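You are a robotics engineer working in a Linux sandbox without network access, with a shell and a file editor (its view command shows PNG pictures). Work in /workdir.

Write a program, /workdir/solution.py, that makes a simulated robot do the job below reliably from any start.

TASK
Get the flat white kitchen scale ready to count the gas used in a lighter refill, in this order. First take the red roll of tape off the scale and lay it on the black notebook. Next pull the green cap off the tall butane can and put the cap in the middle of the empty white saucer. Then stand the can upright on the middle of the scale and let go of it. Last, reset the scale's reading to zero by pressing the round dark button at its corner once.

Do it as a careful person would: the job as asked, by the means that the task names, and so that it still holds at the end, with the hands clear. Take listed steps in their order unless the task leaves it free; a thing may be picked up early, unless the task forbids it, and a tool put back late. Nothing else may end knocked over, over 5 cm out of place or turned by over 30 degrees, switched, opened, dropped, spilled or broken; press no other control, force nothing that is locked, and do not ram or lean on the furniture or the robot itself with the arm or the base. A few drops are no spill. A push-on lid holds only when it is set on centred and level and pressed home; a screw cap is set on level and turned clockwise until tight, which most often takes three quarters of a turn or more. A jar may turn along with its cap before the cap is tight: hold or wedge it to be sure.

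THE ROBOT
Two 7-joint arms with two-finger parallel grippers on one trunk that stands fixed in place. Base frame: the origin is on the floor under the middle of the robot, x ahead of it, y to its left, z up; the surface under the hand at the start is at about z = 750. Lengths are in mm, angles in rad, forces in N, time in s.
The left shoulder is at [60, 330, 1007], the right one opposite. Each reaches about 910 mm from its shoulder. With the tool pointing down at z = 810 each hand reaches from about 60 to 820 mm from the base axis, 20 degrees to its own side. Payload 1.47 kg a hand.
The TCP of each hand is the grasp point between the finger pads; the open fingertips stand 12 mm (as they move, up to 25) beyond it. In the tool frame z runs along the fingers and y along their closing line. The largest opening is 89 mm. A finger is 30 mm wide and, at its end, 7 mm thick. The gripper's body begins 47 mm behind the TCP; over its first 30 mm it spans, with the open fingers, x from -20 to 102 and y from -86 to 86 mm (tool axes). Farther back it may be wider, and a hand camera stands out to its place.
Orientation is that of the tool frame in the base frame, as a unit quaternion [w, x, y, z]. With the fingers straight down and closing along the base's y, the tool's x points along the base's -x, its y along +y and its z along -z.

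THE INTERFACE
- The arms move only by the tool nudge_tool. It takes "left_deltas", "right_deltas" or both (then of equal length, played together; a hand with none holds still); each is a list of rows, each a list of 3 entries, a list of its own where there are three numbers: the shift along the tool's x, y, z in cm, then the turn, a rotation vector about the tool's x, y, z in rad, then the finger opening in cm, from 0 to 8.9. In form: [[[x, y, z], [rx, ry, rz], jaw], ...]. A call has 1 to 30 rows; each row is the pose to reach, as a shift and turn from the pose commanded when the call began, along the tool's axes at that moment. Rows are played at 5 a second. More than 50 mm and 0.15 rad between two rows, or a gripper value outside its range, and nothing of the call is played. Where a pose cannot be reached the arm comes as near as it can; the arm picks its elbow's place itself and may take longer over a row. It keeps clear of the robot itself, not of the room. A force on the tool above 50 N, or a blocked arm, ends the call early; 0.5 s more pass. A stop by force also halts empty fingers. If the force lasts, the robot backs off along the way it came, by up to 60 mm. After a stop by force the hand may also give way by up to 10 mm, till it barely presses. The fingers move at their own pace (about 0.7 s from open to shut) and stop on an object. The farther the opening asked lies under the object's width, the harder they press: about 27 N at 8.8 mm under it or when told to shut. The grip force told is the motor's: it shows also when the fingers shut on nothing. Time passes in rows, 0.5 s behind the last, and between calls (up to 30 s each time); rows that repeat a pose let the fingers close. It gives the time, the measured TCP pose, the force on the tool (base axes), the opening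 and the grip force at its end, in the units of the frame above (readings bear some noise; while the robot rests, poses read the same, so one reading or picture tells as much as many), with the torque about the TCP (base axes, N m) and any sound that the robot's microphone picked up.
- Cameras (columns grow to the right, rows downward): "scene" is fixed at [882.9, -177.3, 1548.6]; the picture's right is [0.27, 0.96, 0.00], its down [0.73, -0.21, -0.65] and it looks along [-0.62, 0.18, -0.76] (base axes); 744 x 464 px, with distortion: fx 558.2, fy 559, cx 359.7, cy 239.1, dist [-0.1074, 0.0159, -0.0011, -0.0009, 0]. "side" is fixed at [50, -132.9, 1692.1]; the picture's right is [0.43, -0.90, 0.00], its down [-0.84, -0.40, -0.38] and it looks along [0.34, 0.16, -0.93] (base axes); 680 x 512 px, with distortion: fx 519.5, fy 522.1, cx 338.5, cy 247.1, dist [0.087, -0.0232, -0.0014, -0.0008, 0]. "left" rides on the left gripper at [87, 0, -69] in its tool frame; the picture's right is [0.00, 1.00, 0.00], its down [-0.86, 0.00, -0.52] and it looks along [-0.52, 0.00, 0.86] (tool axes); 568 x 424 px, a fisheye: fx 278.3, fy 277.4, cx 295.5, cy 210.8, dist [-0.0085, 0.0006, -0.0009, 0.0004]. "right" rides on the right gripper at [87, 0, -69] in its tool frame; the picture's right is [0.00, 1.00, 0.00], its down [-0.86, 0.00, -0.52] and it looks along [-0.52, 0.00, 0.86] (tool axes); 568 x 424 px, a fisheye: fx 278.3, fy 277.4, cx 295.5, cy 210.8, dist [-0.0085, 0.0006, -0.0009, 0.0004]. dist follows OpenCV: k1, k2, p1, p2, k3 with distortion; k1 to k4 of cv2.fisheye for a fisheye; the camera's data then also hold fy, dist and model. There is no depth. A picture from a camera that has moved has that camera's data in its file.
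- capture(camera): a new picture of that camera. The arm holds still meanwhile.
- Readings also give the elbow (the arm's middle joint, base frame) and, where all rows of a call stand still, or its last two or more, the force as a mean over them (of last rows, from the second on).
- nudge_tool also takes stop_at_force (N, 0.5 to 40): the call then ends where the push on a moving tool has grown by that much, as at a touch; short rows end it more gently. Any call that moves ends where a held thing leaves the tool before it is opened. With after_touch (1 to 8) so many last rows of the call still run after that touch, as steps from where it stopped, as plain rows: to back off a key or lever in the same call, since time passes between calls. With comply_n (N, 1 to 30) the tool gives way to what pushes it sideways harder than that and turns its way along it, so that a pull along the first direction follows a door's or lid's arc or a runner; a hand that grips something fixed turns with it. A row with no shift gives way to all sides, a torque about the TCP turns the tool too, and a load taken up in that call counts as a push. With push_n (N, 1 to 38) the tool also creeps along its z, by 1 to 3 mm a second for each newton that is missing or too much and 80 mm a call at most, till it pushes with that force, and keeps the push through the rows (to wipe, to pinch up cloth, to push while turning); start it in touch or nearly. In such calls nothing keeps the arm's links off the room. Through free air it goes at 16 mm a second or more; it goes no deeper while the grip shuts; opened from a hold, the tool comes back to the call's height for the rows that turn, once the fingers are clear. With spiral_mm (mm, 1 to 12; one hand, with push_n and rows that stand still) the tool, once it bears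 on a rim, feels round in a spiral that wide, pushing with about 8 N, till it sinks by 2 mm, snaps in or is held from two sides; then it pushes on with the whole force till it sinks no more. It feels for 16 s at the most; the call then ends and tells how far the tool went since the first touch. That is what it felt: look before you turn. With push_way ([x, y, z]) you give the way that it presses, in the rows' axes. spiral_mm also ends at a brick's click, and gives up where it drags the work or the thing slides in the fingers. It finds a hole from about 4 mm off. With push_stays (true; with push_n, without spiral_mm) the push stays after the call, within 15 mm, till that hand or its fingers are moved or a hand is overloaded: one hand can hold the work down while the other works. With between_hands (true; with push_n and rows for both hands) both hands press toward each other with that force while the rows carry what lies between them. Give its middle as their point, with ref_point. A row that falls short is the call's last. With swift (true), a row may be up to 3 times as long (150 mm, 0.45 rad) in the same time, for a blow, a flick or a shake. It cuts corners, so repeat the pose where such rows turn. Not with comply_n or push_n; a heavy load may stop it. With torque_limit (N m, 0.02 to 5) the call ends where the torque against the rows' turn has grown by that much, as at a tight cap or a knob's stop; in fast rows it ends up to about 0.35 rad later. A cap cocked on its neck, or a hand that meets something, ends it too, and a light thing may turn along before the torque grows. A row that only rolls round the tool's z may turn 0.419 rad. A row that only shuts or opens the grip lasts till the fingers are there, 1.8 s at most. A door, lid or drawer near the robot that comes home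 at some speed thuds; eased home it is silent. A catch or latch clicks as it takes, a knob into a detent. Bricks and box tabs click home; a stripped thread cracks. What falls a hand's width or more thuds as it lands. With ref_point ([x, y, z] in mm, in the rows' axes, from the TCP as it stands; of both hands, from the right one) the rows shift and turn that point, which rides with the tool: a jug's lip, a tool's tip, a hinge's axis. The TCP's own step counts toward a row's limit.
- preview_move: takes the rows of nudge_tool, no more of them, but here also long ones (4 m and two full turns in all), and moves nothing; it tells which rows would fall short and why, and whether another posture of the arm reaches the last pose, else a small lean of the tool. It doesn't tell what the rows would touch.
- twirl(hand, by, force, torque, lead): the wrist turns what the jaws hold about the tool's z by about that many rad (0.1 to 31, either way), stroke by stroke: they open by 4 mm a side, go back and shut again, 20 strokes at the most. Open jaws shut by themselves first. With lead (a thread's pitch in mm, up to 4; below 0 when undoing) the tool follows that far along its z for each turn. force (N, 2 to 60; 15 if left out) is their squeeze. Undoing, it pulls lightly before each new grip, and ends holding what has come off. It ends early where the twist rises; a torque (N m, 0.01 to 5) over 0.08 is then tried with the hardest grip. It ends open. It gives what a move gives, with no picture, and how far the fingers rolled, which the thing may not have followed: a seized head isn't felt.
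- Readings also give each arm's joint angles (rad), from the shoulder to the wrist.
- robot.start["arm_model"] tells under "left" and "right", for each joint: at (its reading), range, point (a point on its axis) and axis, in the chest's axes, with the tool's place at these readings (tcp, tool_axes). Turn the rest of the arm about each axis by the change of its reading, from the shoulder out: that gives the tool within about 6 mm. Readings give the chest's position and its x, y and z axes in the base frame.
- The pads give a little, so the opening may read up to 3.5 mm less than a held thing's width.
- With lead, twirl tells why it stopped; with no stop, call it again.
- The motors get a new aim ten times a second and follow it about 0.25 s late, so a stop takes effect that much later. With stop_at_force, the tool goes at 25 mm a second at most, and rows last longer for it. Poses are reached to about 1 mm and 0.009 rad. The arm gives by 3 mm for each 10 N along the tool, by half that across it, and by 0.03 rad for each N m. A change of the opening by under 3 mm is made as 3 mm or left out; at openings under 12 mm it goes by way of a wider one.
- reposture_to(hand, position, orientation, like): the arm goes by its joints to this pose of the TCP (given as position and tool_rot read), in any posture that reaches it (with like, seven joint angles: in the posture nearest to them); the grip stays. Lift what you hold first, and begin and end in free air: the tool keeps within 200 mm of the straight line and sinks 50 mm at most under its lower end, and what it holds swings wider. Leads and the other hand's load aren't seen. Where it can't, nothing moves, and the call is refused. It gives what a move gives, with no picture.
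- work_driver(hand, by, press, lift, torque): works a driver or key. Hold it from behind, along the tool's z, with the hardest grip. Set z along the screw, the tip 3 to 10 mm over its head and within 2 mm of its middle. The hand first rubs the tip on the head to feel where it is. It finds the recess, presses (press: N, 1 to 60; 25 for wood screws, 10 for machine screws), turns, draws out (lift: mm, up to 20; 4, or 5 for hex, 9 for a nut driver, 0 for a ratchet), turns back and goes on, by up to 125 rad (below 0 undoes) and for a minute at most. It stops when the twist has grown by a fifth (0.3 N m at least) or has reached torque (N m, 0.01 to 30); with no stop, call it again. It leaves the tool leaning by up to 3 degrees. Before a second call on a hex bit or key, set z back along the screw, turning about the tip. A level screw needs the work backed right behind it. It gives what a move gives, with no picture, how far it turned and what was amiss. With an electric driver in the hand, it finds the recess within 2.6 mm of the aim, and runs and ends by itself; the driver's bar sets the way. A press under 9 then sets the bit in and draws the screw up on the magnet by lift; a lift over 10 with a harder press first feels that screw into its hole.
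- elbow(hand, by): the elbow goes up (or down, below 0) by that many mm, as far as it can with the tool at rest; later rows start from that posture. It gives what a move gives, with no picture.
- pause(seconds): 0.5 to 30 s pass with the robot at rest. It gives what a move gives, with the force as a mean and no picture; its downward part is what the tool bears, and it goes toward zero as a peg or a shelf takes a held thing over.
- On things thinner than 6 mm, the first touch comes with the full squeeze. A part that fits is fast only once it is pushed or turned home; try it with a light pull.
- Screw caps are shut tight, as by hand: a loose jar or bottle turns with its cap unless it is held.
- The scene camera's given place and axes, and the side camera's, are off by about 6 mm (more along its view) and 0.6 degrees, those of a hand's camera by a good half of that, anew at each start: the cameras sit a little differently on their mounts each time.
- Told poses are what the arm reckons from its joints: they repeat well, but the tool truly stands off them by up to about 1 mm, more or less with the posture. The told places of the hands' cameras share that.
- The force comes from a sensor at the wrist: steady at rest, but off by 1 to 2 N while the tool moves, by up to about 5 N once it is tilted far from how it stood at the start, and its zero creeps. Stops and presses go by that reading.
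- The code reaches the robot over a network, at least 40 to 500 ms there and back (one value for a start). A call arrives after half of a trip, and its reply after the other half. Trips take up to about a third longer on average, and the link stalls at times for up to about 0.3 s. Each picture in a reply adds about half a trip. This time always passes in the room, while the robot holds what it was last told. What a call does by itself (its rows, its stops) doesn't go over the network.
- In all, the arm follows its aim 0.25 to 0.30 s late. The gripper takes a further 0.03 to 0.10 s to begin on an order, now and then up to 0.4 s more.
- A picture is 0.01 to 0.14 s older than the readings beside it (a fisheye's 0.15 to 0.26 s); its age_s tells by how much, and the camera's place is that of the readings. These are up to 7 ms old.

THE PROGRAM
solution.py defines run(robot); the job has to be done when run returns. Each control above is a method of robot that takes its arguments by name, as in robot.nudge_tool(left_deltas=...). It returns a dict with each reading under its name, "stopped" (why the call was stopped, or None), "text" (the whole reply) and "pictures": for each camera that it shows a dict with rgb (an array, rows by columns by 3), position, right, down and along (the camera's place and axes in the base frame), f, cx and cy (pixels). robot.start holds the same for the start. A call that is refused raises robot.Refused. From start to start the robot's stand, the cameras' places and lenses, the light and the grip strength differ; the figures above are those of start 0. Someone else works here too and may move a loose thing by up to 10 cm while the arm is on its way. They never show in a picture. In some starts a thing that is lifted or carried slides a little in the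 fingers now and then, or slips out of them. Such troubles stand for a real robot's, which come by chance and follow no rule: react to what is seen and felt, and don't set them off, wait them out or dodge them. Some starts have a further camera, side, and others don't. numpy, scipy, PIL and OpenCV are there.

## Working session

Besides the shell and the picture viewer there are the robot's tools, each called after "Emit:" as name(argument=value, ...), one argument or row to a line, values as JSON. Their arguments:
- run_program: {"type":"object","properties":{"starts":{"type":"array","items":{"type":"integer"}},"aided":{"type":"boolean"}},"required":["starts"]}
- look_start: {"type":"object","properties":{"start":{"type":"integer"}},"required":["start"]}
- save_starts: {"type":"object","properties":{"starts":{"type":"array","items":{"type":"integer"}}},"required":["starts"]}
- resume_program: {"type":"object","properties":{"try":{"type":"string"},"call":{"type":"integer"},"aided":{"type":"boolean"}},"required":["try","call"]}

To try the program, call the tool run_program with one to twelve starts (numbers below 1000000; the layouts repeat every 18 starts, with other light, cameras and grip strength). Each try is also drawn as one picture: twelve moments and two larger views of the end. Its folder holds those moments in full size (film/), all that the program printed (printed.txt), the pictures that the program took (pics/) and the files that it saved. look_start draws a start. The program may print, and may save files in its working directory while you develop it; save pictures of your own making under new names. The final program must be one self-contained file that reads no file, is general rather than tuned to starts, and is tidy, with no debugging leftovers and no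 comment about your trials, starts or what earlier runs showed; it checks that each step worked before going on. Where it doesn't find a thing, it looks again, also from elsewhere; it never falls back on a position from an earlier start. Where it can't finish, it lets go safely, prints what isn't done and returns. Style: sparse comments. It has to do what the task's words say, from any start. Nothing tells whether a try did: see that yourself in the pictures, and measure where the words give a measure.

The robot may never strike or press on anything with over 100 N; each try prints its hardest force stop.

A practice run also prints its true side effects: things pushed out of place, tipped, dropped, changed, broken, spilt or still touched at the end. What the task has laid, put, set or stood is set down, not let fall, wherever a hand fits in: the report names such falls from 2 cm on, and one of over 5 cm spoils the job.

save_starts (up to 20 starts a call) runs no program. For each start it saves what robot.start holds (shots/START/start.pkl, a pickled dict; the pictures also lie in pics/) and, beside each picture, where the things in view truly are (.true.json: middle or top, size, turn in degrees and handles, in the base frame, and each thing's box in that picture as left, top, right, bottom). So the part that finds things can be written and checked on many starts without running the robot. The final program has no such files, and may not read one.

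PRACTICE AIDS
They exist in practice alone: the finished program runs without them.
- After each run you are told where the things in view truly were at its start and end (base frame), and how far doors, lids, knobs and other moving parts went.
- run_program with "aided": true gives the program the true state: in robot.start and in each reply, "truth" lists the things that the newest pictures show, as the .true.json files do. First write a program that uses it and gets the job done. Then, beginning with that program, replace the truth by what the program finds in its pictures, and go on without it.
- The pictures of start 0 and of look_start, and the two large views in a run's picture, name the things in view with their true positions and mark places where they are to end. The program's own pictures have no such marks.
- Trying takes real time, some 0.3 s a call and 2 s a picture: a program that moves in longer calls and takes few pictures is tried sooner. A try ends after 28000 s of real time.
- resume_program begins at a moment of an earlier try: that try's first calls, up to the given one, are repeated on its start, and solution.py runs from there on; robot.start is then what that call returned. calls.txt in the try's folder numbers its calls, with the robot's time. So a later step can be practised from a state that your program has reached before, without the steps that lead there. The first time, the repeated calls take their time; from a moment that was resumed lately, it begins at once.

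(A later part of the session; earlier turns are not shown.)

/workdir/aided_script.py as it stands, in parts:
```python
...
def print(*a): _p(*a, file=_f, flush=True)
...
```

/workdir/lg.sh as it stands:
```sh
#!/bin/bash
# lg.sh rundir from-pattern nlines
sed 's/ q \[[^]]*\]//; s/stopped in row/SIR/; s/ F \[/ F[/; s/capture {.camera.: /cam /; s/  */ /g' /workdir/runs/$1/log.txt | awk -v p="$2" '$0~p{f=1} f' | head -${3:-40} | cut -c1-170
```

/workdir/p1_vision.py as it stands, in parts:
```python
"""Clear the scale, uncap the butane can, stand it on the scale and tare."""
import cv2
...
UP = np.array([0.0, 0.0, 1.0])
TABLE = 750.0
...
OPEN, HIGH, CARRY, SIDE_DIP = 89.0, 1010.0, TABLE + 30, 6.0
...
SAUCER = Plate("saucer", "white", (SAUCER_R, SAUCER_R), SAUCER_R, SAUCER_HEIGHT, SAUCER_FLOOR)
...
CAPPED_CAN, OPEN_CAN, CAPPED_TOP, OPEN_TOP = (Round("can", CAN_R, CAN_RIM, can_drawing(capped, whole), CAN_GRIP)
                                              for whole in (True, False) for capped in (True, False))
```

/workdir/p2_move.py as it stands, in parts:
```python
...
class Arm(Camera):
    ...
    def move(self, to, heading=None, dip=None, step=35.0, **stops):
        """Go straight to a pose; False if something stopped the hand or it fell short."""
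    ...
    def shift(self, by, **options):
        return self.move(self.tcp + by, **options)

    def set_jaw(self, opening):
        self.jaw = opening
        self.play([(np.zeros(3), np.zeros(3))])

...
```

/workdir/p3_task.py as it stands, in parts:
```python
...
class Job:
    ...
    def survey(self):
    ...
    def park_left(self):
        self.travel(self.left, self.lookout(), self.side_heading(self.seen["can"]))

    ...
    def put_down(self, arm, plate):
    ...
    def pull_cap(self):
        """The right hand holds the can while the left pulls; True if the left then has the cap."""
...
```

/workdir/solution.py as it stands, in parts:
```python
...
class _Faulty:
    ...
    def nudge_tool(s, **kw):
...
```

```bash
cd /workdir && cat > exp1.py <<'E'

def run(robot):
    job = Job(robot); job.survey(); arm = job.right
    job.pull_cap(); job.put_down(job.left, SAUCER); job.park_left()
    home = job.seen['can'].copy()
    def truth():
        tr = robot.capture(camera='right')['truth']; tr = tr['things'] if isinstance(tr, dict) else tr
        t = [t for t in tr if t['name'] == 'butane can'][0]; return np.array(t['centre']), t['tilt']
    out = []
    for grip, dip, lift in VARIANTS:
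        row = []
        for wide in (53.5, 56, 53.5):
            c, _ = truth(); arm.set_jaw(OPEN); c, tilt = truth()
            if tilt > 30: print(out, row, 'TIPPED'); return
            arm.move([*c[:2], TABLE + grip], None, dip); arm.grip(OPEN_CAN); arm.shift(UP * lift, step=10)
            arm.shift(np.append(home[:2] - c[:2] + [-30, 0], 0), step=12); c0, _ = truth()
            side = list(np.array([-0.9, 0, 0]) @ arm.axes)
            arm.readings.update(robot.nudge_tool(right_deltas=[[side, [0, 0, 0], wide / 10]] * 3 + [[side, [0, 0, 0], 4.0]] * 4))
            c, tilt = truth(); row.append(f'{c[1] - c0[1]:.0f}/{tilt:.0f}')
        out.append(f'{grip},{dip},{lift}: ' + ' '.join(row))
    print(out)
E
(cat p1_vision.py p2_move.py p3_task.py; echo "VARIANTS = [(88, 6, 8), (100, 6, 8), (88, 6, 22), (100, 0, 30), (88, 6, 30), (100, 6, 22), (100, 6, 30)]"; cat exp1.py) > solution.py
```

```text
(no output)
```

Emit:
run_program(
  starts=[47,49,52,53],
  aided=true,
)

```text
start 47: the program ran to its end; ended at 176 s after 179 calls; force stops 0; side effects: butane can tipped; butane can was dropped, not set down; picture: runs/014_start47/film.png
truly, at the start (base frame, mm): insulating tape middle [418.0, 50.0, 777.0], turned -90.0 degrees; notebook middle [380.0, -250.0, 756.0], turned -90.0 degrees; butane can middle [619.0, 58.0, 828.0], turned -90.0 degrees; kitchen scale pan top [418.0, 50.0, 768.0], turned -90.0 degrees; kitchen scale tare button middle [314.0, -5.0, 769.0], slid to -0.0 (shut 0.0, open 2.0); can cap middle [618.0, 57.0, 911.0], turned -90.0 degrees; kitchen scale middle [400.0, 50.0, 759.0], turned -90.0 degrees; parts saucer middle [410.0, 300.0, 760.0], turned -90.0 degrees; lighter cover middle [625.0, -43.0,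 764.0], turned 3.0 degrees; lighter cover middle [635.0, -117.0, 764.0], turned -4.0 degrees; gas lighter middle [681.0, -40.0, 757.0], turned 3.0 degrees; lighter trigger middle [648.0, -39.0, 759.0], turned -90.0 degrees; gas lighter middle [692.0, -120.0, 757.0], turned -4.0 degrees; lighter trigger middle [658.0, -116.0, 759.0], turned -90.0 degrees; candle snuffer middle [586.0, -317.0, 766.0], turned -78.0 degrees
truly, at the end (base frame, mm): insulating tape middle [418.0, 50.0, 777.0], turned -90.0 degrees; notebook middle [380.0, -250.0, 756.0], turned -90.0 degrees; butane can middle [598.0, 167.0, 777.0], turned -6.0 degrees; kitchen scale pan top [418.0, 50.0, 768.0], turned -90.0 degrees; kitchen scale tare button middle [314.0, -5.0, 769.0], slid to -0.0 (shut 0.0, open 2.0); lighter cover middle [625.0, -43.0, 764.0], turned 3.0 degrees; lighter trigger middle [648.0, -39.0, 759.0], turned -90.0 degrees; gas lighter middle [681.0, -40.0, 757.0], turned 3.0 degrees; small screwdriver middle [675.0, 193.0, 758.0], turned 51.0 degrees; lighter collar middle [697.0, -46.0, 759.0], turned 5.0 degrees; kitchen scale middle [400.0, 50.0, 759.0], turned -90.0 degrees; lighter cover middle [635.0, -117.0, 764.0], turned -4.0 degrees; butane can stem middle [607.0, 254.0, 777.0], slid to -0.0 (shut 0.0, open 3.0); lighter trigger middle [658.0, -116.0, 759.0], turned -90.0 degrees; gas lighter middle [692.0, -120.0, 757.0], turned -4.0 degrees; nozzle insulator middle [637.0, 245.0, 754.0], turned -62.0 degrees
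truly, parts that move: kitchen scale tare button slides from 0 (shut) to 2 (open) mm: -0 at the start, -0 to -0 on the way, -0 at the end; yellow lighter flame lever turns from -14 (shut) to 14 (open) degrees: 0 at the start, 0 to 0 on the way, 0 at the end; yellow lighter gas lever slides from 0 (shut) to 4 (open) mm: -0 at the start, -0 to -0 on the way, -0 at the end; butane can stem slides from 0 (shut) to 3 (open) mm: -0 at the start, -0 to -0 on the way, -0 at the end
['88,6,8: 9/0 1/0 1/0', '100,6,8: 2/0 3/0 2/0', '88,6,22: 2/0 24/15 -1/0', '100,0,30: 12/0 1/0 2/0'] ['3/0', '110/90'] TIPPED

start 49: the program ran to its end; ended at 194 s after 166 calls; force stops 0; side effects: butane can tipped; butane can was dropped, not set down; picture: runs/014_start49/film.png
truly, at the start (base frame, mm): insulating tape middle [418.0, 50.0, 777.0], turned -90.0 degrees; notebook middle [380.0, -250.0, 756.0], turned -90.0 degrees; butane can middle [619.0, 58.0, 828.0], turned -90.0 degrees; kitchen scale pan top [418.0, 50.0, 768.0], turned -90.0 degrees; kitchen scale tare button middle [314.0, -5.0, 769.0], slid to -0.0 (shut 0.0, open 2.0); can cap middle [618.0, 57.0, 911.0], turned -90.0 degrees; lighter cover middle [635.0, -117.0, 764.0], turned -4.0 degrees; lighter cover middle [625.0, -43.0, 764.0], turned 3.0 degrees; kitchen scale middle [400.0, 50.0, 759.0], turned -90.0 degrees; gas lighter middle [692.0, -120.0, 757.0], turned -4.0 degrees; lighter trigger middle [658.0, -116.0, 759.0], turned -90.0 degrees; candle snuffer middle [586.0, -317.0, 766.0], turned -78.0 degrees; gas lighter middle [681.0, -40.0, 757.0], turned 3.0 degrees; lighter trigger middle [648.0, -39.0, 759.0], turned -90.0 degrees; parts saucer middle [410.0, 300.0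, 760.0], turned -90.0 degrees; lighter collar middle [706.0, -128.0, 759.0], turned -2.0 degrees
truly, at the end (base frame, mm): insulating tape middle [418.0, 50.0, 777.0], turned -90.0 degrees; notebook middle [380.0, -250.0, 756.0], turned -90.0 degrees; butane can middle [602.0, 167.0, 777.0], turned -9.0 degrees; kitchen scale pan top [418.0, 50.0, 768.0], turned -90.0 degrees; kitchen scale tare button middle [314.0, -5.0, 769.0], slid to -0.0 (shut 0.0, open 2.0); lighter cover middle [625.0, -43.0, 764.0], turned 3.0 degrees; lighter trigger middle [648.0, -39.0, 759.0], turned -90.0 degrees; gas lighter middle [681.0, -40.0, 757.0], turned 3.0 degrees; small screwdriver middle [675.0, 193.0, 758.0], turned 51.0 degrees; lighter collar middle [697.0, -46.0, 759.0], turned 5.0 degrees; lighter cover middle [635.0, -117.0, 764.0], turned -4.0 degrees; kitchen scale middle [400.0, 50.0, 759.0], turned -90.0 degrees; lighter trigger middle [658.0, -116.0, 759.0], turned -90.0 degrees; gas lighter middle [692.0, -120.0, 757.0], turned -4.0 degrees; nozzle insulator middle [637.0, 245.0, 754.0], turned -62.0 degrees; lighter collar middle [740.0, 184.0, 759.0], turned -174.0 degrees
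truly, parts that move: kitchen scale tare button slides from 0 (shut) to 2 (open) mm: -0 at the start, -0 to -0 on the way, -0 at the end; yellow lighter flame lever turns from -14 (shut) to 14 (open) degrees: 0 at the start, 0 to 0 on the way, 0 at the end; yellow lighter gas lever slides from 0 (shut) to 4 (open) mm: -0 at the start, -0 to -0 on the way, -0 at the end; butane can stem slides from 0 (shut) to 3 (open) mm: -0 at the start, -0 to -0 on the way, -0 at the end
['88,6,8: 4/0 1/0 1/0', '100,6,8: 2/0 5/0 6/0', '88,6,22: 1/0 15/0 2/0', '100,0,30: 4/0 -17/0 10/0'] ['111/90'] TIPPED

start 52: the program ran to its end; ended at 170 s after 166 calls; force stops 0; side effects: butane can tipped; butane can was dropped, not set down; picture: runs/014_start52/film.png
truly, at the start (base frame, mm): insulating tape middle [418.0, 50.0, 777.0], turned -90.0 degrees; notebook middle [380.0, -250.0, 756.0], turned -90.0 degrees; butane can middle [619.0, 58.0, 828.0], turned -90.0 degrees; kitchen scale pan top [418.0, 50.0, 768.0], turned -90.0 degrees; kitchen scale tare button middle [314.0, -5.0, 769.0], slid to -0.0 (shut 0.0, open 2.0); can cap middle [618.0, 57.0, 911.0], turned -90.0 degrees; kitchen scale middle [400.0, 50.0, 759.0], turned -90.0 degrees; parts saucer middle [410.0, 300.0, 760.0], turned -90.0 degrees; lighter cover middle [635.0, -117.0, 764.0], turned -4.0 degrees; lighter cover middle [625.0, -43.0, 764.0], turned 3.0 degrees; small screwdriver middle [675.0, 193.0, 758.0], turned 51.0 degrees; candle snuffer middle [586.0, -317.0, 766.0], turned -78.0 degrees; gas lighter middle [692.0, -120.0, 757.0], turned -4.0 degrees; lighter trigger middle [658.0, -116.0, 759.0], turned -90.0 degrees
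truly, at the end (base frame, mm): insulating tape middle [418.0, 50.0, 777.0], turned -90.0 degrees; notebook middle [380.0, -250.0, 756.0], turned -90.0 degrees; butane can middle [592.0, 164.0, 777.0], turned -180.0 degrees; kitchen scale pan top [418.0, 50.0, 768.0], turned -90.0 degrees; kitchen scale tare button middle [314.0, -5.0, 769.0], slid to -0.0 (shut 0.0, open 2.0); lighter cover middle [625.0, -43.0, 764.0], turned 3.0 degrees; lighter trigger middle [648.0, -39.0, 759.0], turned -90.0 degrees; gas lighter middle [681.0, -40.0, 757.0], turned 3.0 degrees; small screwdriver middle [675.0, 193.0, 758.0], turned 51.0 degrees; lighter collar middle [697.0, -46.0, 759.0], turned 5.0 degrees; lighter cover middle [635.0, -117.0, 764.0], turned -4.0 degrees; kitchen scale middle [400.0, 50.0, 759.0], turned -90.0 degrees; butane can stem middle [592.0, 251.0, 777.0], slid to -0.0 (shut 0.0, open 3.0); lighter trigger middle [658.0, -116.0, 759.0], turned -90.0 degrees; gas lighter middle [692.0, -120.0, 757.0], turned -4.0 degrees; nozzle insulator middle [637.0, 245.0, 754.0], turned -62.0 degrees
truly, parts that move: kitchen scale tare button slides from 0 (shut) to 2 (open) mm: -0 at the start, -0 to -0 on the way, -0 at the end; yellow lighter flame lever turns from -14 (shut) to 14 (open) degrees: 0 at the start, 0 to 0 on the way, 0 at the end; yellow lighter gas lever slides from 0 (shut) to 4 (open) mm: -0 at the start, -0 to -0 on the way, -0 at the end; butane can stem slides from 0 (shut) to 3 (open) mm: -0 at the start, -0 to -0 on the way, -0 at the end
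['88,6,8: 7/0 3/0 4/0', '100,6,8: 4/0 3/0 3/0', '88,6,22: 3/0 1/0 3/0', '100,0,30: 7/0 5/0 1/0'] ['107/90'] TIPPED

start 53: the program ran to its end; ended at 196 s after 169 calls; force stops 0; side effects: butane can tipped; butane can was dropped, not set down; picture: runs/014_start53/film.png
truly, at the start (base frame, mm): insulating tape middle [418.0, 50.0, 777.0], turned -90.0 degrees; notebook middle [380.0, -250.0, 756.0], turned -90.0 degrees; butane can middle [619.0, 58.0, 828.0], turned -90.0 degrees; kitchen scale pan top [418.0, 50.0, 768.0], turned -90.0 degrees; kitchen scale tare button middle [314.0, -5.0, 769.0], slid to -0.0 (shut 0.0, open 2.0); can cap middle [618.0, 57.0, 911.0], turned -90.0 degrees; parts saucer middle [410.0, 300.0, 760.0], turned -90.0 degrees; kitchen scale middle [400.0, 50.0, 759.0], turned -90.0 degrees; small screwdriver middle [675.0, 193.0, 758.0], turned 51.0 degrees; gas lighter middle [713.0, 317.0, 758.0], turned 12.0 degrees; lighter cover middle [648.0, 384.0, 755.0], turned 58.0 degrees; ignition wire middle [686.0, 315.0, 761.0]; lighter cover middle [625.0, -43.0, 764.0], turned 3.0 degrees; lace mat middle [700.0, 300.0, 750.0], its own corners [[576.0, 473.0, 750.0], [576.0, 126.0, 750.0], [824.0, 126.0, 750.0], [824.0, 473.0, 750.0]], 100% lying open
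truly, at the end (base frame, mm): insulating tape middle [418.0, 50.0, 777.0], turned -90.0 degrees; notebook middle [380.0, -250.0, 756.0], turned -90.0 degrees; butane can middle [590.0, 161.0, 777.0], turned 0.0 degrees; kitchen scale pan top [418.0, 50.0, 768.0], turned -90.0 degrees; kitchen scale tare button middle [314.0, -5.0, 769.0], slid to -0.0 (shut 0.0, open 2.0); lighter cover middle [625.0, -43.0, 764.0], turned 3.0 degrees; lighter trigger middle [648.0, -39.0, 759.0], turned -90.0 degrees; gas lighter middle [681.0, -40.0, 757.0], turned 3.0 degrees; small screwdriver middle [675.0, 193.0, 758.0], turned 51.0 degrees; lighter collar middle [697.0, -46.0, 759.0], turned 5.0 degrees; lighter cover middle [635.0, -117.0, 764.0], turned -4.0 degrees; kitchen scale middle [400.0, 50.0, 759.0], turned -90.0 degrees; butane can stem middle [590.0, 248.0, 777.0], slid to -0.0 (shut 0.0, open 3.0); lighter trigger middle [658.0, -116.0, 759.0], turned -90.0 degrees; gas lighter middle [692.0, -120.0, 757.0], turned -4.0 degrees; nozzle insulator middle [637.0, 245.0, 754.0], turned -62.0 degrees
truly, parts that move: kitchen scale tare button slides from 0 (shut) to 2 (open) mm: -0 at the start, -0 to -0 on the way, -0 at the end; yellow lighter flame lever turns from -14 (shut) to 14 (open) degrees: 0 at the start, 0 to 0 on the way, 0 at the end; yellow lighter gas lever slides from 0 (shut) to 4 (open) mm: -0 at the start, -0 to -0 on the way, -0 at the end; butane can stem slides from 0 (shut) to 3 (open) mm: -0 at the start, -0 to -0 on the way, -0 at the end
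['88,6,8: 3/0 0/0 3/0', '100,6,8: 3/0 0/0 5/0', '88,6,22: 0/0 2/0 2/0', '100,0,30: 3/0 1/0 2/0'] ['102/90'] TIPPED
```

```bash
cd /workdir && (cat p1_vision.py p2_move.py p3_task.py; echo "VARIANTS = [(100, 0, 23), (106, 0, 23), (94, 0, 23), (100, 0, 23), (106, 0, 23), (100, 2, 23), (100, -2, 23), (100, 6, 23)]"; cat exp1.py) > solution.py
```

```text
(no output)
```

Emit:
run_program(
  starts=[48,54,49],
  aided=true,
)

```text
start 48: the program ran to its end; ended at 233 s after 217 calls; force stops 0; side effects: butane can tipped; butane can was dropped, not set down; picture: runs/015_start48/film.png
truly, at the start (base frame, mm): insulating tape middle [418.0, 100.0, 777.0], turned -90.0 degrees; notebook middle [380.0, -200.0, 756.0], turned -90.0 degrees; butane can middle [619.0, 108.0, 828.0], turned -90.0 degrees; kitchen scale pan top [418.0, 100.0, 768.0], turned -90.0 degrees; kitchen scale tare button middle [314.0, 45.0, 769.0], slid to -0.0 (shut 0.0, open 2.0); parts saucer middle [410.0, 350.0, 760.0], turned -90.0 degrees; can cap middle [618.0, 107.0, 911.0], turned -90.0 degrees; lighter cover middle [635.0, -67.0, 764.0], turned -4.0 degrees; lighter cover middle [625.0, 7.0, 764.0], turned 3.0 degrees; gas lighter middle [692.0, -70.0, 757.0], turned -4.0 degrees; kitchen scale middle [400.0, 100.0, 759.0], turned -90.0 degrees; lighter trigger middle [658.0, -66.0, 759.0], turned -90.0 degrees; gas lighter middle [681.0, 10.0, 757.0], turned 3.0 degrees; lighter trigger middle [648.0, 11.0, 759.0], turned -90.0 degrees; candle snuffer middle [586.0, -267.0, 766.0], turned -78.0 degrees; yellow lighter flame lever middle [643.0, 336.0, 760.0], turned to 0.0 degrees (shut -14.0, open 14.0)
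truly, at the end (base frame, mm): insulating tape middle [418.0, 100.0, 777.0], turned -90.0 degrees; notebook middle [380.0, -200.0, 756.0], turned -90.0 degrees; butane can middle [588.0, 203.0, 777.0], turned 178.0 degrees; kitchen scale pan top [418.0, 100.0, 768.0], turned -90.0 degrees; kitchen scale tare button middle [314.0, 45.0, 769.0], slid to -0.0 (shut 0.0, open 2.0); lighter cover middle [625.0, 7.0, 764.0], turned 3.0 degrees; lighter trigger middle [648.0, 11.0, 759.0], turned -90.0 degrees; gas lighter middle [681.0, 10.0, 757.0], turned 3.0 degrees; small screwdriver middle [675.0, 243.0, 758.0], turned 51.0 degrees; lighter collar middle [697.0, 4.0, 759.0], turned 5.0 degrees; butane can stem middle [591.0, 290.0, 777.0], slid to -0.0 (shut 0.0, open 3.0); lighter cover middle [635.0, -67.0, 764.0], turned -4.0 degrees; kitchen scale middle [400.0, 100.0, 759.0], turned -90.0 degrees; lighter trigger middle [658.0, -66.0, 759.0], turned -90.0 degrees; gas lighter middle [692.0, -70.0, 757.0], turned -4.0 degrees; nozzle insulator middle [637.0, 294.0, 754.0], turned -62.0 degrees
truly, parts that move: kitchen scale tare button slides from 0 (shut) to 2 (open) mm: -0 at the start, -0 to -0 on the way, -0 at the end; yellow lighter flame lever turns from -14 (shut) to 14 (open) degrees: 0 at the start, 0 to 0 on the way, 0 at the end; yellow lighter gas lever slides from 0 (shut) to 4 (open) mm: -0 at the start, -0 to -0 on the way, -0 at the end; yellow lighter igniter button slides from 0 (shut) to 4 (open) mm: -0 at the start, -0 to -0 on the way, -0 at the end; butane can stem slides from 0 (shut) to 3 (open) mm: -0 at the start, -0 to -0 on the way, -0 at the end
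['100,0,23: 5/0 1/0 6/0', '106,0,23: 1/0 1/0 5/0', '94,0,23: 1/0 4/0 1/0', '100,0,23: 1/0 10/0 2/0', '106,0,23: 1/0 2/0 1/0', '100,2,23: 1/0 1/0 97/90'] [] TIPPED

start 54: the program ran to its end; ended at 70 s after 49 calls; force stops 0; side effects: butane can tipped; butane can was dropped, not set down; picture: runs/015_start54/film.png
truly, at the start (base frame, mm): insulating tape middle [418.0, 0.0, 777.0], turned -90.0 degrees; notebook middle [380.0, -300.0, 756.0], turned -90.0 degrees; butane can middle [619.0, 8.0, 828.0], turned -90.0 degrees; kitchen scale pan top [418.0, 0.0, 768.0], turned -90.0 degrees; kitchen scale tare button middle [314.0, -55.0, 769.0], slid to -0.0 (shut 0.0, open 2.0); can cap middle [618.0, 7.0, 911.0], turned -90.0 degrees; kitchen scale middle [400.0, 0.0, 759.0], turned -90.0 degrees; parts saucer middle [410.0, 250.0, 760.0], turned -90.0 degrees; lighter cover middle [625.0, -93.0, 764.0], turned 3.0 degrees; lighter cover middle [635.0, -167.0, 764.0], turned -4.0 degrees
truly, at the end (base frame, mm): insulating tape middle [418.0, 0.0, 777.0], turned -90.0 degrees; notebook middle [380.0, -300.0, 756.0], turned -90.0 degrees; butane can middle [578.0, 102.0, 777.0], turned -177.0 degrees; kitchen scale pan top [418.0, 0.0, 768.0], turned -90.0 degrees; kitchen scale tare button middle [314.0, -55.0, 769.0], slid to -0.0 (shut 0.0, open 2.0); lighter cover middle [625.0, -93.0, 764.0], turned 3.0 degrees; lighter trigger middle [648.0, -89.0, 759.0], turned -90.0 degrees; gas lighter middle [681.0, -90.0, 757.0], turned 3.0 degrees; small screwdriver middle [675.0, 143.0, 758.0], turned 51.0 degrees; lighter collar middle [697.0, -96.0, 759.0], turned 5.0 degrees; butane can stem middle [575.0, 189.0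, 777.0], slid to -0.0 (shut 0.0, open 3.0); kitchen scale middle [400.0, 0.0, 759.0], turned -90.0 degrees; lighter cover middle [635.0, -167.0, 764.0], turned -4.0 degrees; lighter trigger middle [658.0, -166.0, 759.0], turned -90.0 degrees; gas lighter middle [692.0, -170.0, 757.0], turned -4.0 degrees; nozzle insulator middle [637.0, 195.0, 754.0], turned -62.0 degrees
truly, parts that move: kitchen scale tare button slides from 0 (shut) to 2 (open) mm: -0 at the start, -0 to -0 on the way, -0 at the end; yellow lighter flame lever turns from -14 (shut) to 14 (open) degrees: 0 at the start, 0 to 0 on the way, 0 at the end; yellow lighter gas lever slides from 0 (shut) to 4 (open) mm: -0 at the start, -0 to -0 on the way, -0 at the end; butane can stem slides from 0 (shut) to 3 (open) mm: -0 at the start, -0 to -0 on the way, -0 at the end
[] ['91/90'] TIPPED

start 49: the program ran to its end; ended at 305 s after 273 calls; force stops 0; side effects: butane can is still touched; picture: runs/015_start49/film.png
truly, at the start (base frame, mm): insulating tape middle [418.0, 50.0, 777.0], turned -90.0 degrees; notebook middle [380.0, -250.0, 756.0], turned -90.0 degrees; butane can middle [619.0, 58.0, 828.0], turned -90.0 degrees; kitchen scale pan top [418.0, 50.0, 768.0], turned -90.0 degrees; kitchen scale tare button middle [314.0, -5.0, 769.0], slid to -0.0 (shut 0.0, open 2.0); can cap middle [618.0, 57.0, 911.0], turned -90.0 degrees; lighter cover middle [635.0, -117.0, 764.0], turned -4.0 degrees; lighter cover middle [625.0, -43.0, 764.0], turned 3.0 degrees; kitchen scale middle [400.0, 50.0, 759.0], turned -90.0 degrees; gas lighter middle [692.0, -120.0, 757.0], turned -4.0 degrees; lighter trigger middle [658.0, -116.0, 759.0], turned -90.0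 degrees; candle snuffer middle [586.0, -317.0, 766.0], turned -78.0 degrees; gas lighter middle [681.0, -40.0, 757.0], turned 3.0 degrees; lighter trigger middle [648.0, -39.0, 759.0], turned -90.0 degrees; parts saucer middle [410.0, 300.0, 760.0], turned -90.0 degrees; lighter collar middle [706.0, -128.0, 759.0], turned -2.0 degrees
truly, at the end (base frame, mm): insulating tape middle [418.0, 50.0, 777.0], turned -90.0 degrees; notebook middle [380.0, -250.0, 756.0], turned -90.0 degrees; butane can middle [582.0, 63.0, 828.0], turned 1.0 degrees; kitchen scale pan top [418.0, 50.0, 768.0], turned -90.0 degrees; kitchen scale tare button middle [314.0, -5.0, 769.0], slid to -0.0 (shut 0.0, open 2.0); butane can stem middle [582.0, 63.0, 915.0], slid to -0.0 (shut 0.0, open 3.0); lighter cover middle [625.0, -43.0, 764.0], turned 3.0 degrees; lighter trigger middle [648.0, -39.0, 759.0], turned -90.0 degrees; gas lighter middle [681.0, -40.0, 757.0], turned 3.0 degrees; small screwdriver middle [675.0, 193.0, 758.0], turned 51.0 degrees; lighter collar middle [697.0, -46.0, 759.0], turned 5.0 degrees; lighter cover middle [635.0, -117.0, 764.0], turned -4.0 degrees; kitchen scale middle [400.0, 50.0, 759.0], turned -90.0 degrees; lighter trigger middle [658.0, -116.0, 759.0], turned -90.0 degrees; gas lighter middle [692.0, -120.0, 757.0], turned -4.0 degrees; nozzle insulator middle [637.0, 245.0, 754.0], turned -62.0 degrees
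truly, parts that move: kitchen scale tare button slides from 0 (shut) to 2 (open) mm: -0 at the start, -0 to -0 on the way, -0 at the end; yellow lighter flame lever turns from -14 (shut) to 14 (open) degrees: 0 at the start, 0 to 0 on the way, 0 at the end; yellow lighter gas lever slides from 0 (shut) to 4 (open) mm: -0 at the start, -0 to -0 on the way, -0 at the end; butane can stem slides from 0 (shut) to 3 (open) mm: -0 at the start, -0 to -0 on the way, -0 at the end
['100,0,23: 8/0 4/0 1/0', '106,0,23: 2/0 19/0 3/0', '94,0,23: 1/0 12/0 15/0', '100,0,23: 7/0 1/0 6/0', '106,0,23: 2/0 4/0 3/0', '100,2,23: 10/0 -2/0 9/0', '100,-2,23: 3/0 1/0 2/0', '100,6,23: 2/0 0/1 6/0']
```

```bash
cd /workdir && sed -i 's/for grip, dip, lift in VARIANTS/for grip, dip, lift, deep in VARIANTS/; s/arm.move(\[\*c\[:2\], TABLE + grip\], None, dip)/arm.move([*c[:2], TABLE + grip] + deep * tool_axes(arm.heading, 0)[:, 2], None, dip)/; s/{grip},{dip},{lift}/{grip},{dip},{lift},{deep}/' exp1.py && (cat p1_vision.py p2_move.py p3_task.py; echo "VARIANTS = [(100, 6, 24, 10), (100, 6, 24, 10), (100, 6, 24, 10), (100, 6, 30, 10), (100, 6, 30, 10), (100, 6, 30, 10)]"; cat exp1.py) > solution.py
```

```text
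(no output)
```

Emit:
run_program(
  starts=[48,54,49],
  aided=true,
)

```text
start 48: the program ran to its end; ended at 176 s after 157 calls; force stops 0; side effects: butane can tipped; butane can was dropped, not set down; picture: runs/016_start48/film.png
truly, at the start (base frame, mm): insulating tape middle [418.0, 100.0, 777.0], turned -90.0 degrees; notebook middle [380.0, -200.0, 756.0], turned -90.0 degrees; butane can middle [619.0, 108.0, 828.0], turned -90.0 degrees; kitchen scale pan top [418.0, 100.0, 768.0], turned -90.0 degrees; kitchen scale tare button middle [314.0, 45.0, 769.0], slid to -0.0 (shut 0.0, open 2.0); parts saucer middle [410.0, 350.0, 760.0], turned -90.0 degrees; can cap middle [618.0, 107.0, 911.0], turned -90.0 degrees; lighter cover middle [635.0, -67.0, 764.0], turned -4.0 degrees; lighter cover middle [625.0, 7.0, 764.0], turned 3.0 degrees; gas lighter middle [692.0, -70.0, 757.0], turned -4.0 degrees; kitchen scale middle [400.0, 100.0, 759.0], turned -90.0 degrees; lighter trigger middle [658.0, -66.0, 759.0], turned -90.0 degrees; gas lighter middle [681.0, 10.0, 757.0], turned 3.0 degrees; lighter trigger middle [648.0, 11.0, 759.0], turned -90.0 degrees; candle snuffer middle [586.0, -267.0, 766.0], turned -78.0 degrees; yellow lighter flame lever middle [643.0, 336.0, 760.0], turned to 0.0 degrees (shut -14.0, open 14.0)
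truly, at the end (base frame, mm): insulating tape middle [418.0, 100.0, 777.0], turned -90.0 degrees; notebook middle [380.0, -200.0, 756.0], turned -90.0 degrees; butane can middle [586.0, 198.0, 777.0], turned 3.0 degrees; kitchen scale pan top [418.0, 100.0, 768.0], turned -90.0 degrees; kitchen scale tare button middle [314.0, 45.0, 769.0], slid to -0.0 (shut 0.0, open 2.0); lighter cover middle [625.0, 7.0, 764.0], turned 3.0 degrees; small screwdriver middle [675.0, 243.0, 758.0], turned 51.0 degrees; lighter trigger middle [648.0, 11.0, 759.0], turned -90.0 degrees; gas lighter middle [681.0, 10.0, 757.0], turned 3.0 degrees; butane can stem middle [581.0, 285.0, 777.0], slid to -0.0 (shut 0.0, open 3.0); lighter collar middle [697.0, 4.0, 759.0], turned 5.0 degrees; kitchen scale middle [400.0, 100.0, 759.0], turned -90.0 degrees; lighter cover middle [635.0, -67.0, 764.0], turned -4.0 degrees; nozzle insulator middle [637.0, 295.0, 754.0], turned -62.0 degrees; lighter collar middle [740.0, 234.0, 759.0], turned -174.0 degrees; lighter trigger middle [658.0, -66.0, 759.0], turned -90.0 degrees
truly, parts that move: kitchen scale tare button slides from 0 (shut) to 2 (open) mm: -0 at the start, -0 to -0 on the way, -0 at the end; yellow lighter flame lever turns from -14 (shut) to 14 (open) degrees: 0 at the start, 0 to 0 on the way, 0 at the end; yellow lighter gas lever slides from 0 (shut) to 4 (open) mm: -0 at the start, -0 to -0 on the way, -0 at the end; yellow lighter igniter button slides from 0 (shut) to 4 (open) mm: -0 at the start, -0 to -0 on the way, -0 at the end; butane can stem slides from 0 (shut) to 3 (open) mm: -0 at the start, -0 to -0 on the way, -0 at the end
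['100,6,24,10: 8/0 2/0 3/0', '100,6,24,10: 3/0 1/0 1/0', '100,6,24,10: 2/0 2/0 6/0', '100,6,30,10: 6/0 4/0 92/90'] [] TIPPED

start 54: the program ran to its end; ended at 232 s after 216 calls; force stops 0; side effects: butane can is still touched; picture: runs/016_start54/film.png
truly, at the start (base frame, mm): insulating tape middle [418.0, 0.0, 777.0], turned -90.0 degrees; notebook middle [380.0, -300.0, 756.0], turned -90.0 degrees; butane can middle [619.0, 8.0, 828.0], turned -90.0 degrees; kitchen scale pan top [418.0, 0.0, 768.0], turned -90.0 degrees; kitchen scale tare button middle [314.0, -55.0, 769.0], slid to -0.0 (shut 0.0, open 2.0); can cap middle [618.0, 7.0, 911.0], turned -90.0 degrees; kitchen scale middle [400.0, 0.0, 759.0], turned -90.0 degrees; parts saucer middle [410.0, 250.0, 760.0], turned -90.0 degrees; lighter cover middle [625.0, -93.0, 764.0], turned 3.0 degrees; lighter cover middle [635.0, -167.0, 764.0], turned -4.0 degrees
truly, at the end (base frame, mm): insulating tape middle [418.0, 0.0, 777.0], turned -90.0 degrees; notebook middle [380.0, -300.0, 756.0], turned -90.0 degrees; butane can middle [579.0, 11.0, 828.0], turned -113.0 degrees; kitchen scale pan top [418.0, 0.0, 768.0], turned -90.0 degrees; kitchen scale tare button middle [314.0, -55.0, 769.0], slid to -0.0 (shut 0.0, open 2.0); butane can stem middle [579.0, 11.0, 915.0], slid to -0.0 (shut 0.0, open 3.0); lighter cover middle [625.0, -93.0, 764.0], turned 3.0 degrees; small screwdriver middle [675.0, 143.0, 758.0], turned 51.0 degrees; lighter trigger middle [648.0, -89.0, 759.0], turned -90.0 degrees; gas lighter middle [681.0, -90.0, 757.0], turned 3.0 degrees; lighter collar middle [697.0, -96.0, 759.0], turned 5.0 degrees; kitchen scale middle [400.0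, 0.0, 759.0], turned -90.0 degrees; nozzle insulator middle [637.0, 195.0, 754.0], turned -62.0 degrees; lighter cover middle [635.0, -167.0, 764.0], turned -4.0 degrees; lighter collar middle [740.0, 134.0, 759.0], turned -174.0 degrees; can cap middle [411.0, 249.0, 776.0], turned -89.0 degrees
truly, parts that move: kitchen scale tare button slides from 0 (shut) to 2 (open) mm: -0 at the start, -0 to -0 on the way, -0 at the end; yellow lighter flame lever turns from -14 (shut) to 14 (open) degrees: 0 at the start, 0 to 0 on the way, 0 at the end; yellow lighter gas lever slides from 0 (shut) to 4 (open) mm: -0 at the start, -0 to -0 on the way, -0 at the end; butane can stem slides from 0 (shut) to 3 (open) mm: -0 at the start, -0 to -0 on the way, -0 at the end
['100,6,24,10: 3/0 6/0 4/0', '100,6,24,10: 3/0 3/0 2/0', '100,6,24,10: 1/0 2/0 1/0', '100,6,30,10: 22/10 -2/0 3/0', '100,6,30,10: 9/0 5/0 2/0', '100,6,30,10: 6/0 -5/0 1/0']

start 49: the program ran to its end; ended at 206 s after 176 calls; force stops 0; side effects: butane can tipped; butane can was dropped, not set down; picture: runs/016_start49/film.png
truly, at the start (base frame, mm): insulating tape middle [418.0, 50.0, 777.0], turned -90.0 degrees; notebook middle [380.0, -250.0, 756.0], turned -90.0 degrees; butane can middle [619.0, 58.0, 828.0], turned -90.0 degrees; kitchen scale pan top [418.0, 50.0, 768.0], turned -90.0 degrees; kitchen scale tare button middle [314.0, -5.0, 769.0], slid to -0.0 (shut 0.0, open 2.0); can cap middle [618.0, 57.0, 911.0], turned -90.0 degrees; lighter cover middle [635.0, -117.0, 764.0], turned -4.0 degrees; lighter cover middle [625.0, -43.0, 764.0], turned 3.0 degrees; kitchen scale middle [400.0, 50.0, 759.0], turned -90.0 degrees; gas lighter middle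 [692.0, -120.0, 757.0], turned -4.0 degrees; lighter trigger middle [658.0, -116.0, 759.0], turned -90.0 degrees; candle snuffer middle [586.0, -317.0, 766.0], turned -78.0 degrees; gas lighter middle [681.0, -40.0, 757.0], turned 3.0 degrees; lighter trigger middle [648.0, -39.0, 759.0], turned -90.0 degrees; parts saucer middle [410.0, 300.0, 760.0], turned -90.0 degrees; lighter collar middle [706.0, -128.0, 759.0], turned -2.0 degrees
truly, at the end (base frame, mm): insulating tape middle [418.0, 50.0, 777.0], turned -90.0 degrees; notebook middle [380.0, -250.0, 756.0], turned -90.0 degrees; butane can middle [577.0, 132.0, 777.0], turned 8.0 degrees; kitchen scale pan top [418.0, 50.0, 768.0], turned -90.0 degrees; kitchen scale tare button middle [314.0, -5.0, 769.0], slid to -0.0 (shut 0.0, open 2.0); lighter cover middle [625.0, -43.0, 764.0], turned 3.0 degrees; small screwdriver middle [675.0, 193.0, 758.0], turned 51.0 degrees; lighter trigger middle [648.0, -39.0, 759.0], turned -90.0 degrees; gas lighter middle [681.0, -40.0, 757.0], turned 3.0 degrees; lighter collar middle [697.0, -46.0, 759.0], turned 5.0 degrees; kitchen scale middle [400.0, 50.0, 759.0], turned -90.0 degrees; lighter cover middle [635.0, -117.0, 764.0], turned -4.0 degrees; nozzle insulator middle [637.0, 245.0, 754.0], turned -62.0 degrees; lighter collar middle [740.0, 184.0, 759.0], turned -174.0 degrees; lighter trigger middle [658.0, -116.0, 759.0], turned -90.0 degrees; can cap middle [410.0, 300.0, 776.0], turned -91.0 degrees
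truly, parts that move: kitchen scale tare button slides from 0 (shut) to 2 (open) mm: -0 at the start, -0 to -0 on the way, -0 at the end; yellow lighter flame lever turns from -14 (shut) to 14 (open) degrees: 0 at the start, 0 to 0 on the way, 0 at the end; yellow lighter gas lever slides from 0 (shut) to 4 (open) mm: -0 at the start, -0 to -0 on the way, -0 at the end; butane can stem slides from 0 (shut) to 3 (open) mm: -0 at the start, -0 to -0 on the way, -0 at the end
['100,6,24,10: 3/0 0/0 4/0', '100,6,24,10: 1/0 -1/0 0/0', '100,6,24,10: 0/0 2/0 5/0', '100,6,30,10: 1/0 1/0 11/7'] ['5/0', '75/90'] TIPPED
```

```bash
cd /workdir && ls -t | head -8 && grep -n "CARRY\|CAN_GRIP" p1_vision.py p2_move.py p3_task.py
```

```text
runs
solution.py
exp1.py
__pycache__
p8_fault.py
p3_task.py
p1_vision.py
t14.py
p1_vision.py:18:OPEN, HIGH, CARRY, SIDE_DIP = 89.0, 1010.0, TABLE + 30, 6.0
p1_vision.py:19:CAN_GRIP, REACH_HIGH, REACH_LOW, MATCH, TRIES = 100.0, 650.0, 690.0, 0.5, 5
p1_vision.py:353:CAPPED_CAN, OPEN_CAN, CAPPED_TOP, OPEN_TOP = (Round("can", CAN_R, CAN_RIM, can_drawing(capped, whole), CAN_GRIP)
p2_move.py:160:            lowest = TABLE + (23 if self.dip > 45 else CAN_GRIP - 8)
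p3_task.py:54:            if free is not arm and free.holds() and free.tcp[2] - CAN_GRIP < TABLE + 10:
p3_task.py:165:                arm.move([*arm.tcp[:2], CARRY + form.grip], step=10)
p3_task.py:175:            to = np.append(self.seen[plate.name][:2], CARRY + 2) - offset
p3_task.py:281:            stage = can[:3] + UP * (CAN_GRIP + 100) + back * 140
p3_task.py:290:                if not arm.move(can[:3] + UP * CAN_GRIP + back * gap, **guard):
p3_task.py:307:            slid = arm.tcp[2] - can[2] - CAN_GRIP
p3_task.py:311:                arm.move(can[:3] + UP * CAN_GRIP, stop_at_force=5)
p3_task.py:313:            elif can[2] < CARRY - 5:
p3_task.py:314:                arm.shift(UP * (CARRY - can[2]), step=10)
p3_task.py:337:                arm.move([*arm.tcp[:2], CARRY + CAN_GRIP + 35], step=10)
```

```bash
cd /workdir && ./lg.sh 013_start50 "== pull_cap" 400 | grep -v "cam '" | awk '/left the tool/{f=1} f' | head -60
```

```text
#54 t=71.4 left 4 rows jaw 40 -> [573.6 160.1 972.4] F[ 0. -0.2 0. ] w 39.5 0.0 the held thing left the tool HEARD: thud
== put_down left saucer
== let_go
#55 t=72.6 left 1 rows jaw 89 -> [573.6 160.1 972.4] F[ 0.1 -0.2 0. ] w 88.9 0.1 
#56 t=73.6 left 2 rows jaw 89 -> [ 573.8 160.9 1032.7] F[ 0.3 -0.4 -0.3] w 88.9 0.1 
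#57 t=74.3 left 1 rows jaw 89 -> [ 573.8 160.7 1032.5] F[ 0.1 -0.2 0.1] w 88.9 0.1 
 fit can 0.70 [617.7 109. 750.1] 
== search left saucer
 fit saucer 0.87 [413.4 350.4 750. ] 
== search left cap
 fit cap 0.28 [615.5 116.5 778.6] 
 fit cap 0.24 [618.1 108.9 750. ] 
 fit capL 0.31 [653.7 96.6 740.4] 65.3
 fit capL 0.30 [652.3 100.6 750. ] 64.7
 fit cap 0.31 [ 713. -285.1 736.2] 
 fit cap 0.25 [ 706.6 -262.7 750. ] 
 fit capL 0.31 [653.7 96.6 740.5] 65.3
 fit capL 0.30 [652.7 100.6 750. ] 64.5
 fit cap 0.30 [631.2 132.2 738.6] 
 fit cap 0.29 [625. 128.7 750. ] 
 fit capL 0.40 [586.4 131.8 737. ] -96.2
 fit capL 0.36 [585.8 124.4 750. ] 71.8
 fit cap 0.29 [584.8 123.4 766.3] 
 fit cap 0.29 [586.7 133.1 750. ] 
 fit capL 0.46 [583.8 131.6 740. ] 74.0
 fit capL 0.36 [585.8 124.6 750. ] 71.2
 fit cap 0.28 [607.3 119.6 780.4] 
 fit cap 0.26 [601.3 104.6 750. ] 
 fit capL 0.32 [608.3 118.1 786.7] -25.0
 fit capL 0.28 [600.3 95.7 750. ] -27.0
 fit cap 0.27 [ 642.8 -273.8 764. ] 
 fit cap 0.26 [ 640.4 -288.4 750. ] 
 fit capL 0.32 [608.1 117.3 786. ] -25.0
 fit capL 0.28 [600.1 95.9 750. ] -27.5
 fit cap 0.23 [575.4 39.2 724.4] 
 fit cap 0.30 [564. 8.2 750. ] 
 fit capL 0.24 [576.1 44.8 725. ] -55.2
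 fit capL 0.31 [564.7 9.4 750. ] 1.1
 fit cap 0.35 [679.8 619.4 733.5] 
 fit cap 0.34 [672.2 609.4 750. ] 
 fit capL 0.53 [668. 600. 755.8] 12.9
 fit capL 0.53 [671. 603.6 750. ] 13.0
== make_room
 free_heading 13.011818912633567
== pick_up left cap
 free_heading 13.011818912633567
#64 t=98.0 left 15 rows jaw 89 -> [668.5 602.4 829.4] F[-0.1 0.2 0.1] w 88.9 0.0 
== search left cap
 fit cap 0.31 [658.3 608.4 735.8] 13.0
 fit cap 0.25 [670. 607.8 750. ] 
 fit capL 0.35 [664.8 608.8 725.1] 10.5
 fit capL 0.32 [677.5 607.4 750. ] 31.9
 fit cap 0.24 [673. 609. 741.1] 
 fit cap 0.24 [669.7 607.1 750. ] 
 fit capL 0.30 [697.4 601.2 769.1] 49.0
 fit capL 0.32 [677.4 607.5 750. ] 31.7
 fit cap 0.19 [663.9 682.7 745.1] 
 fit cap 0.18 [663.9 667.5 750. ] 
 fit capL 0.22 [578.6 741.1 739.1] -52.7
 fit capL 0.18 [556.2 727.5 750. ] -71.6
```

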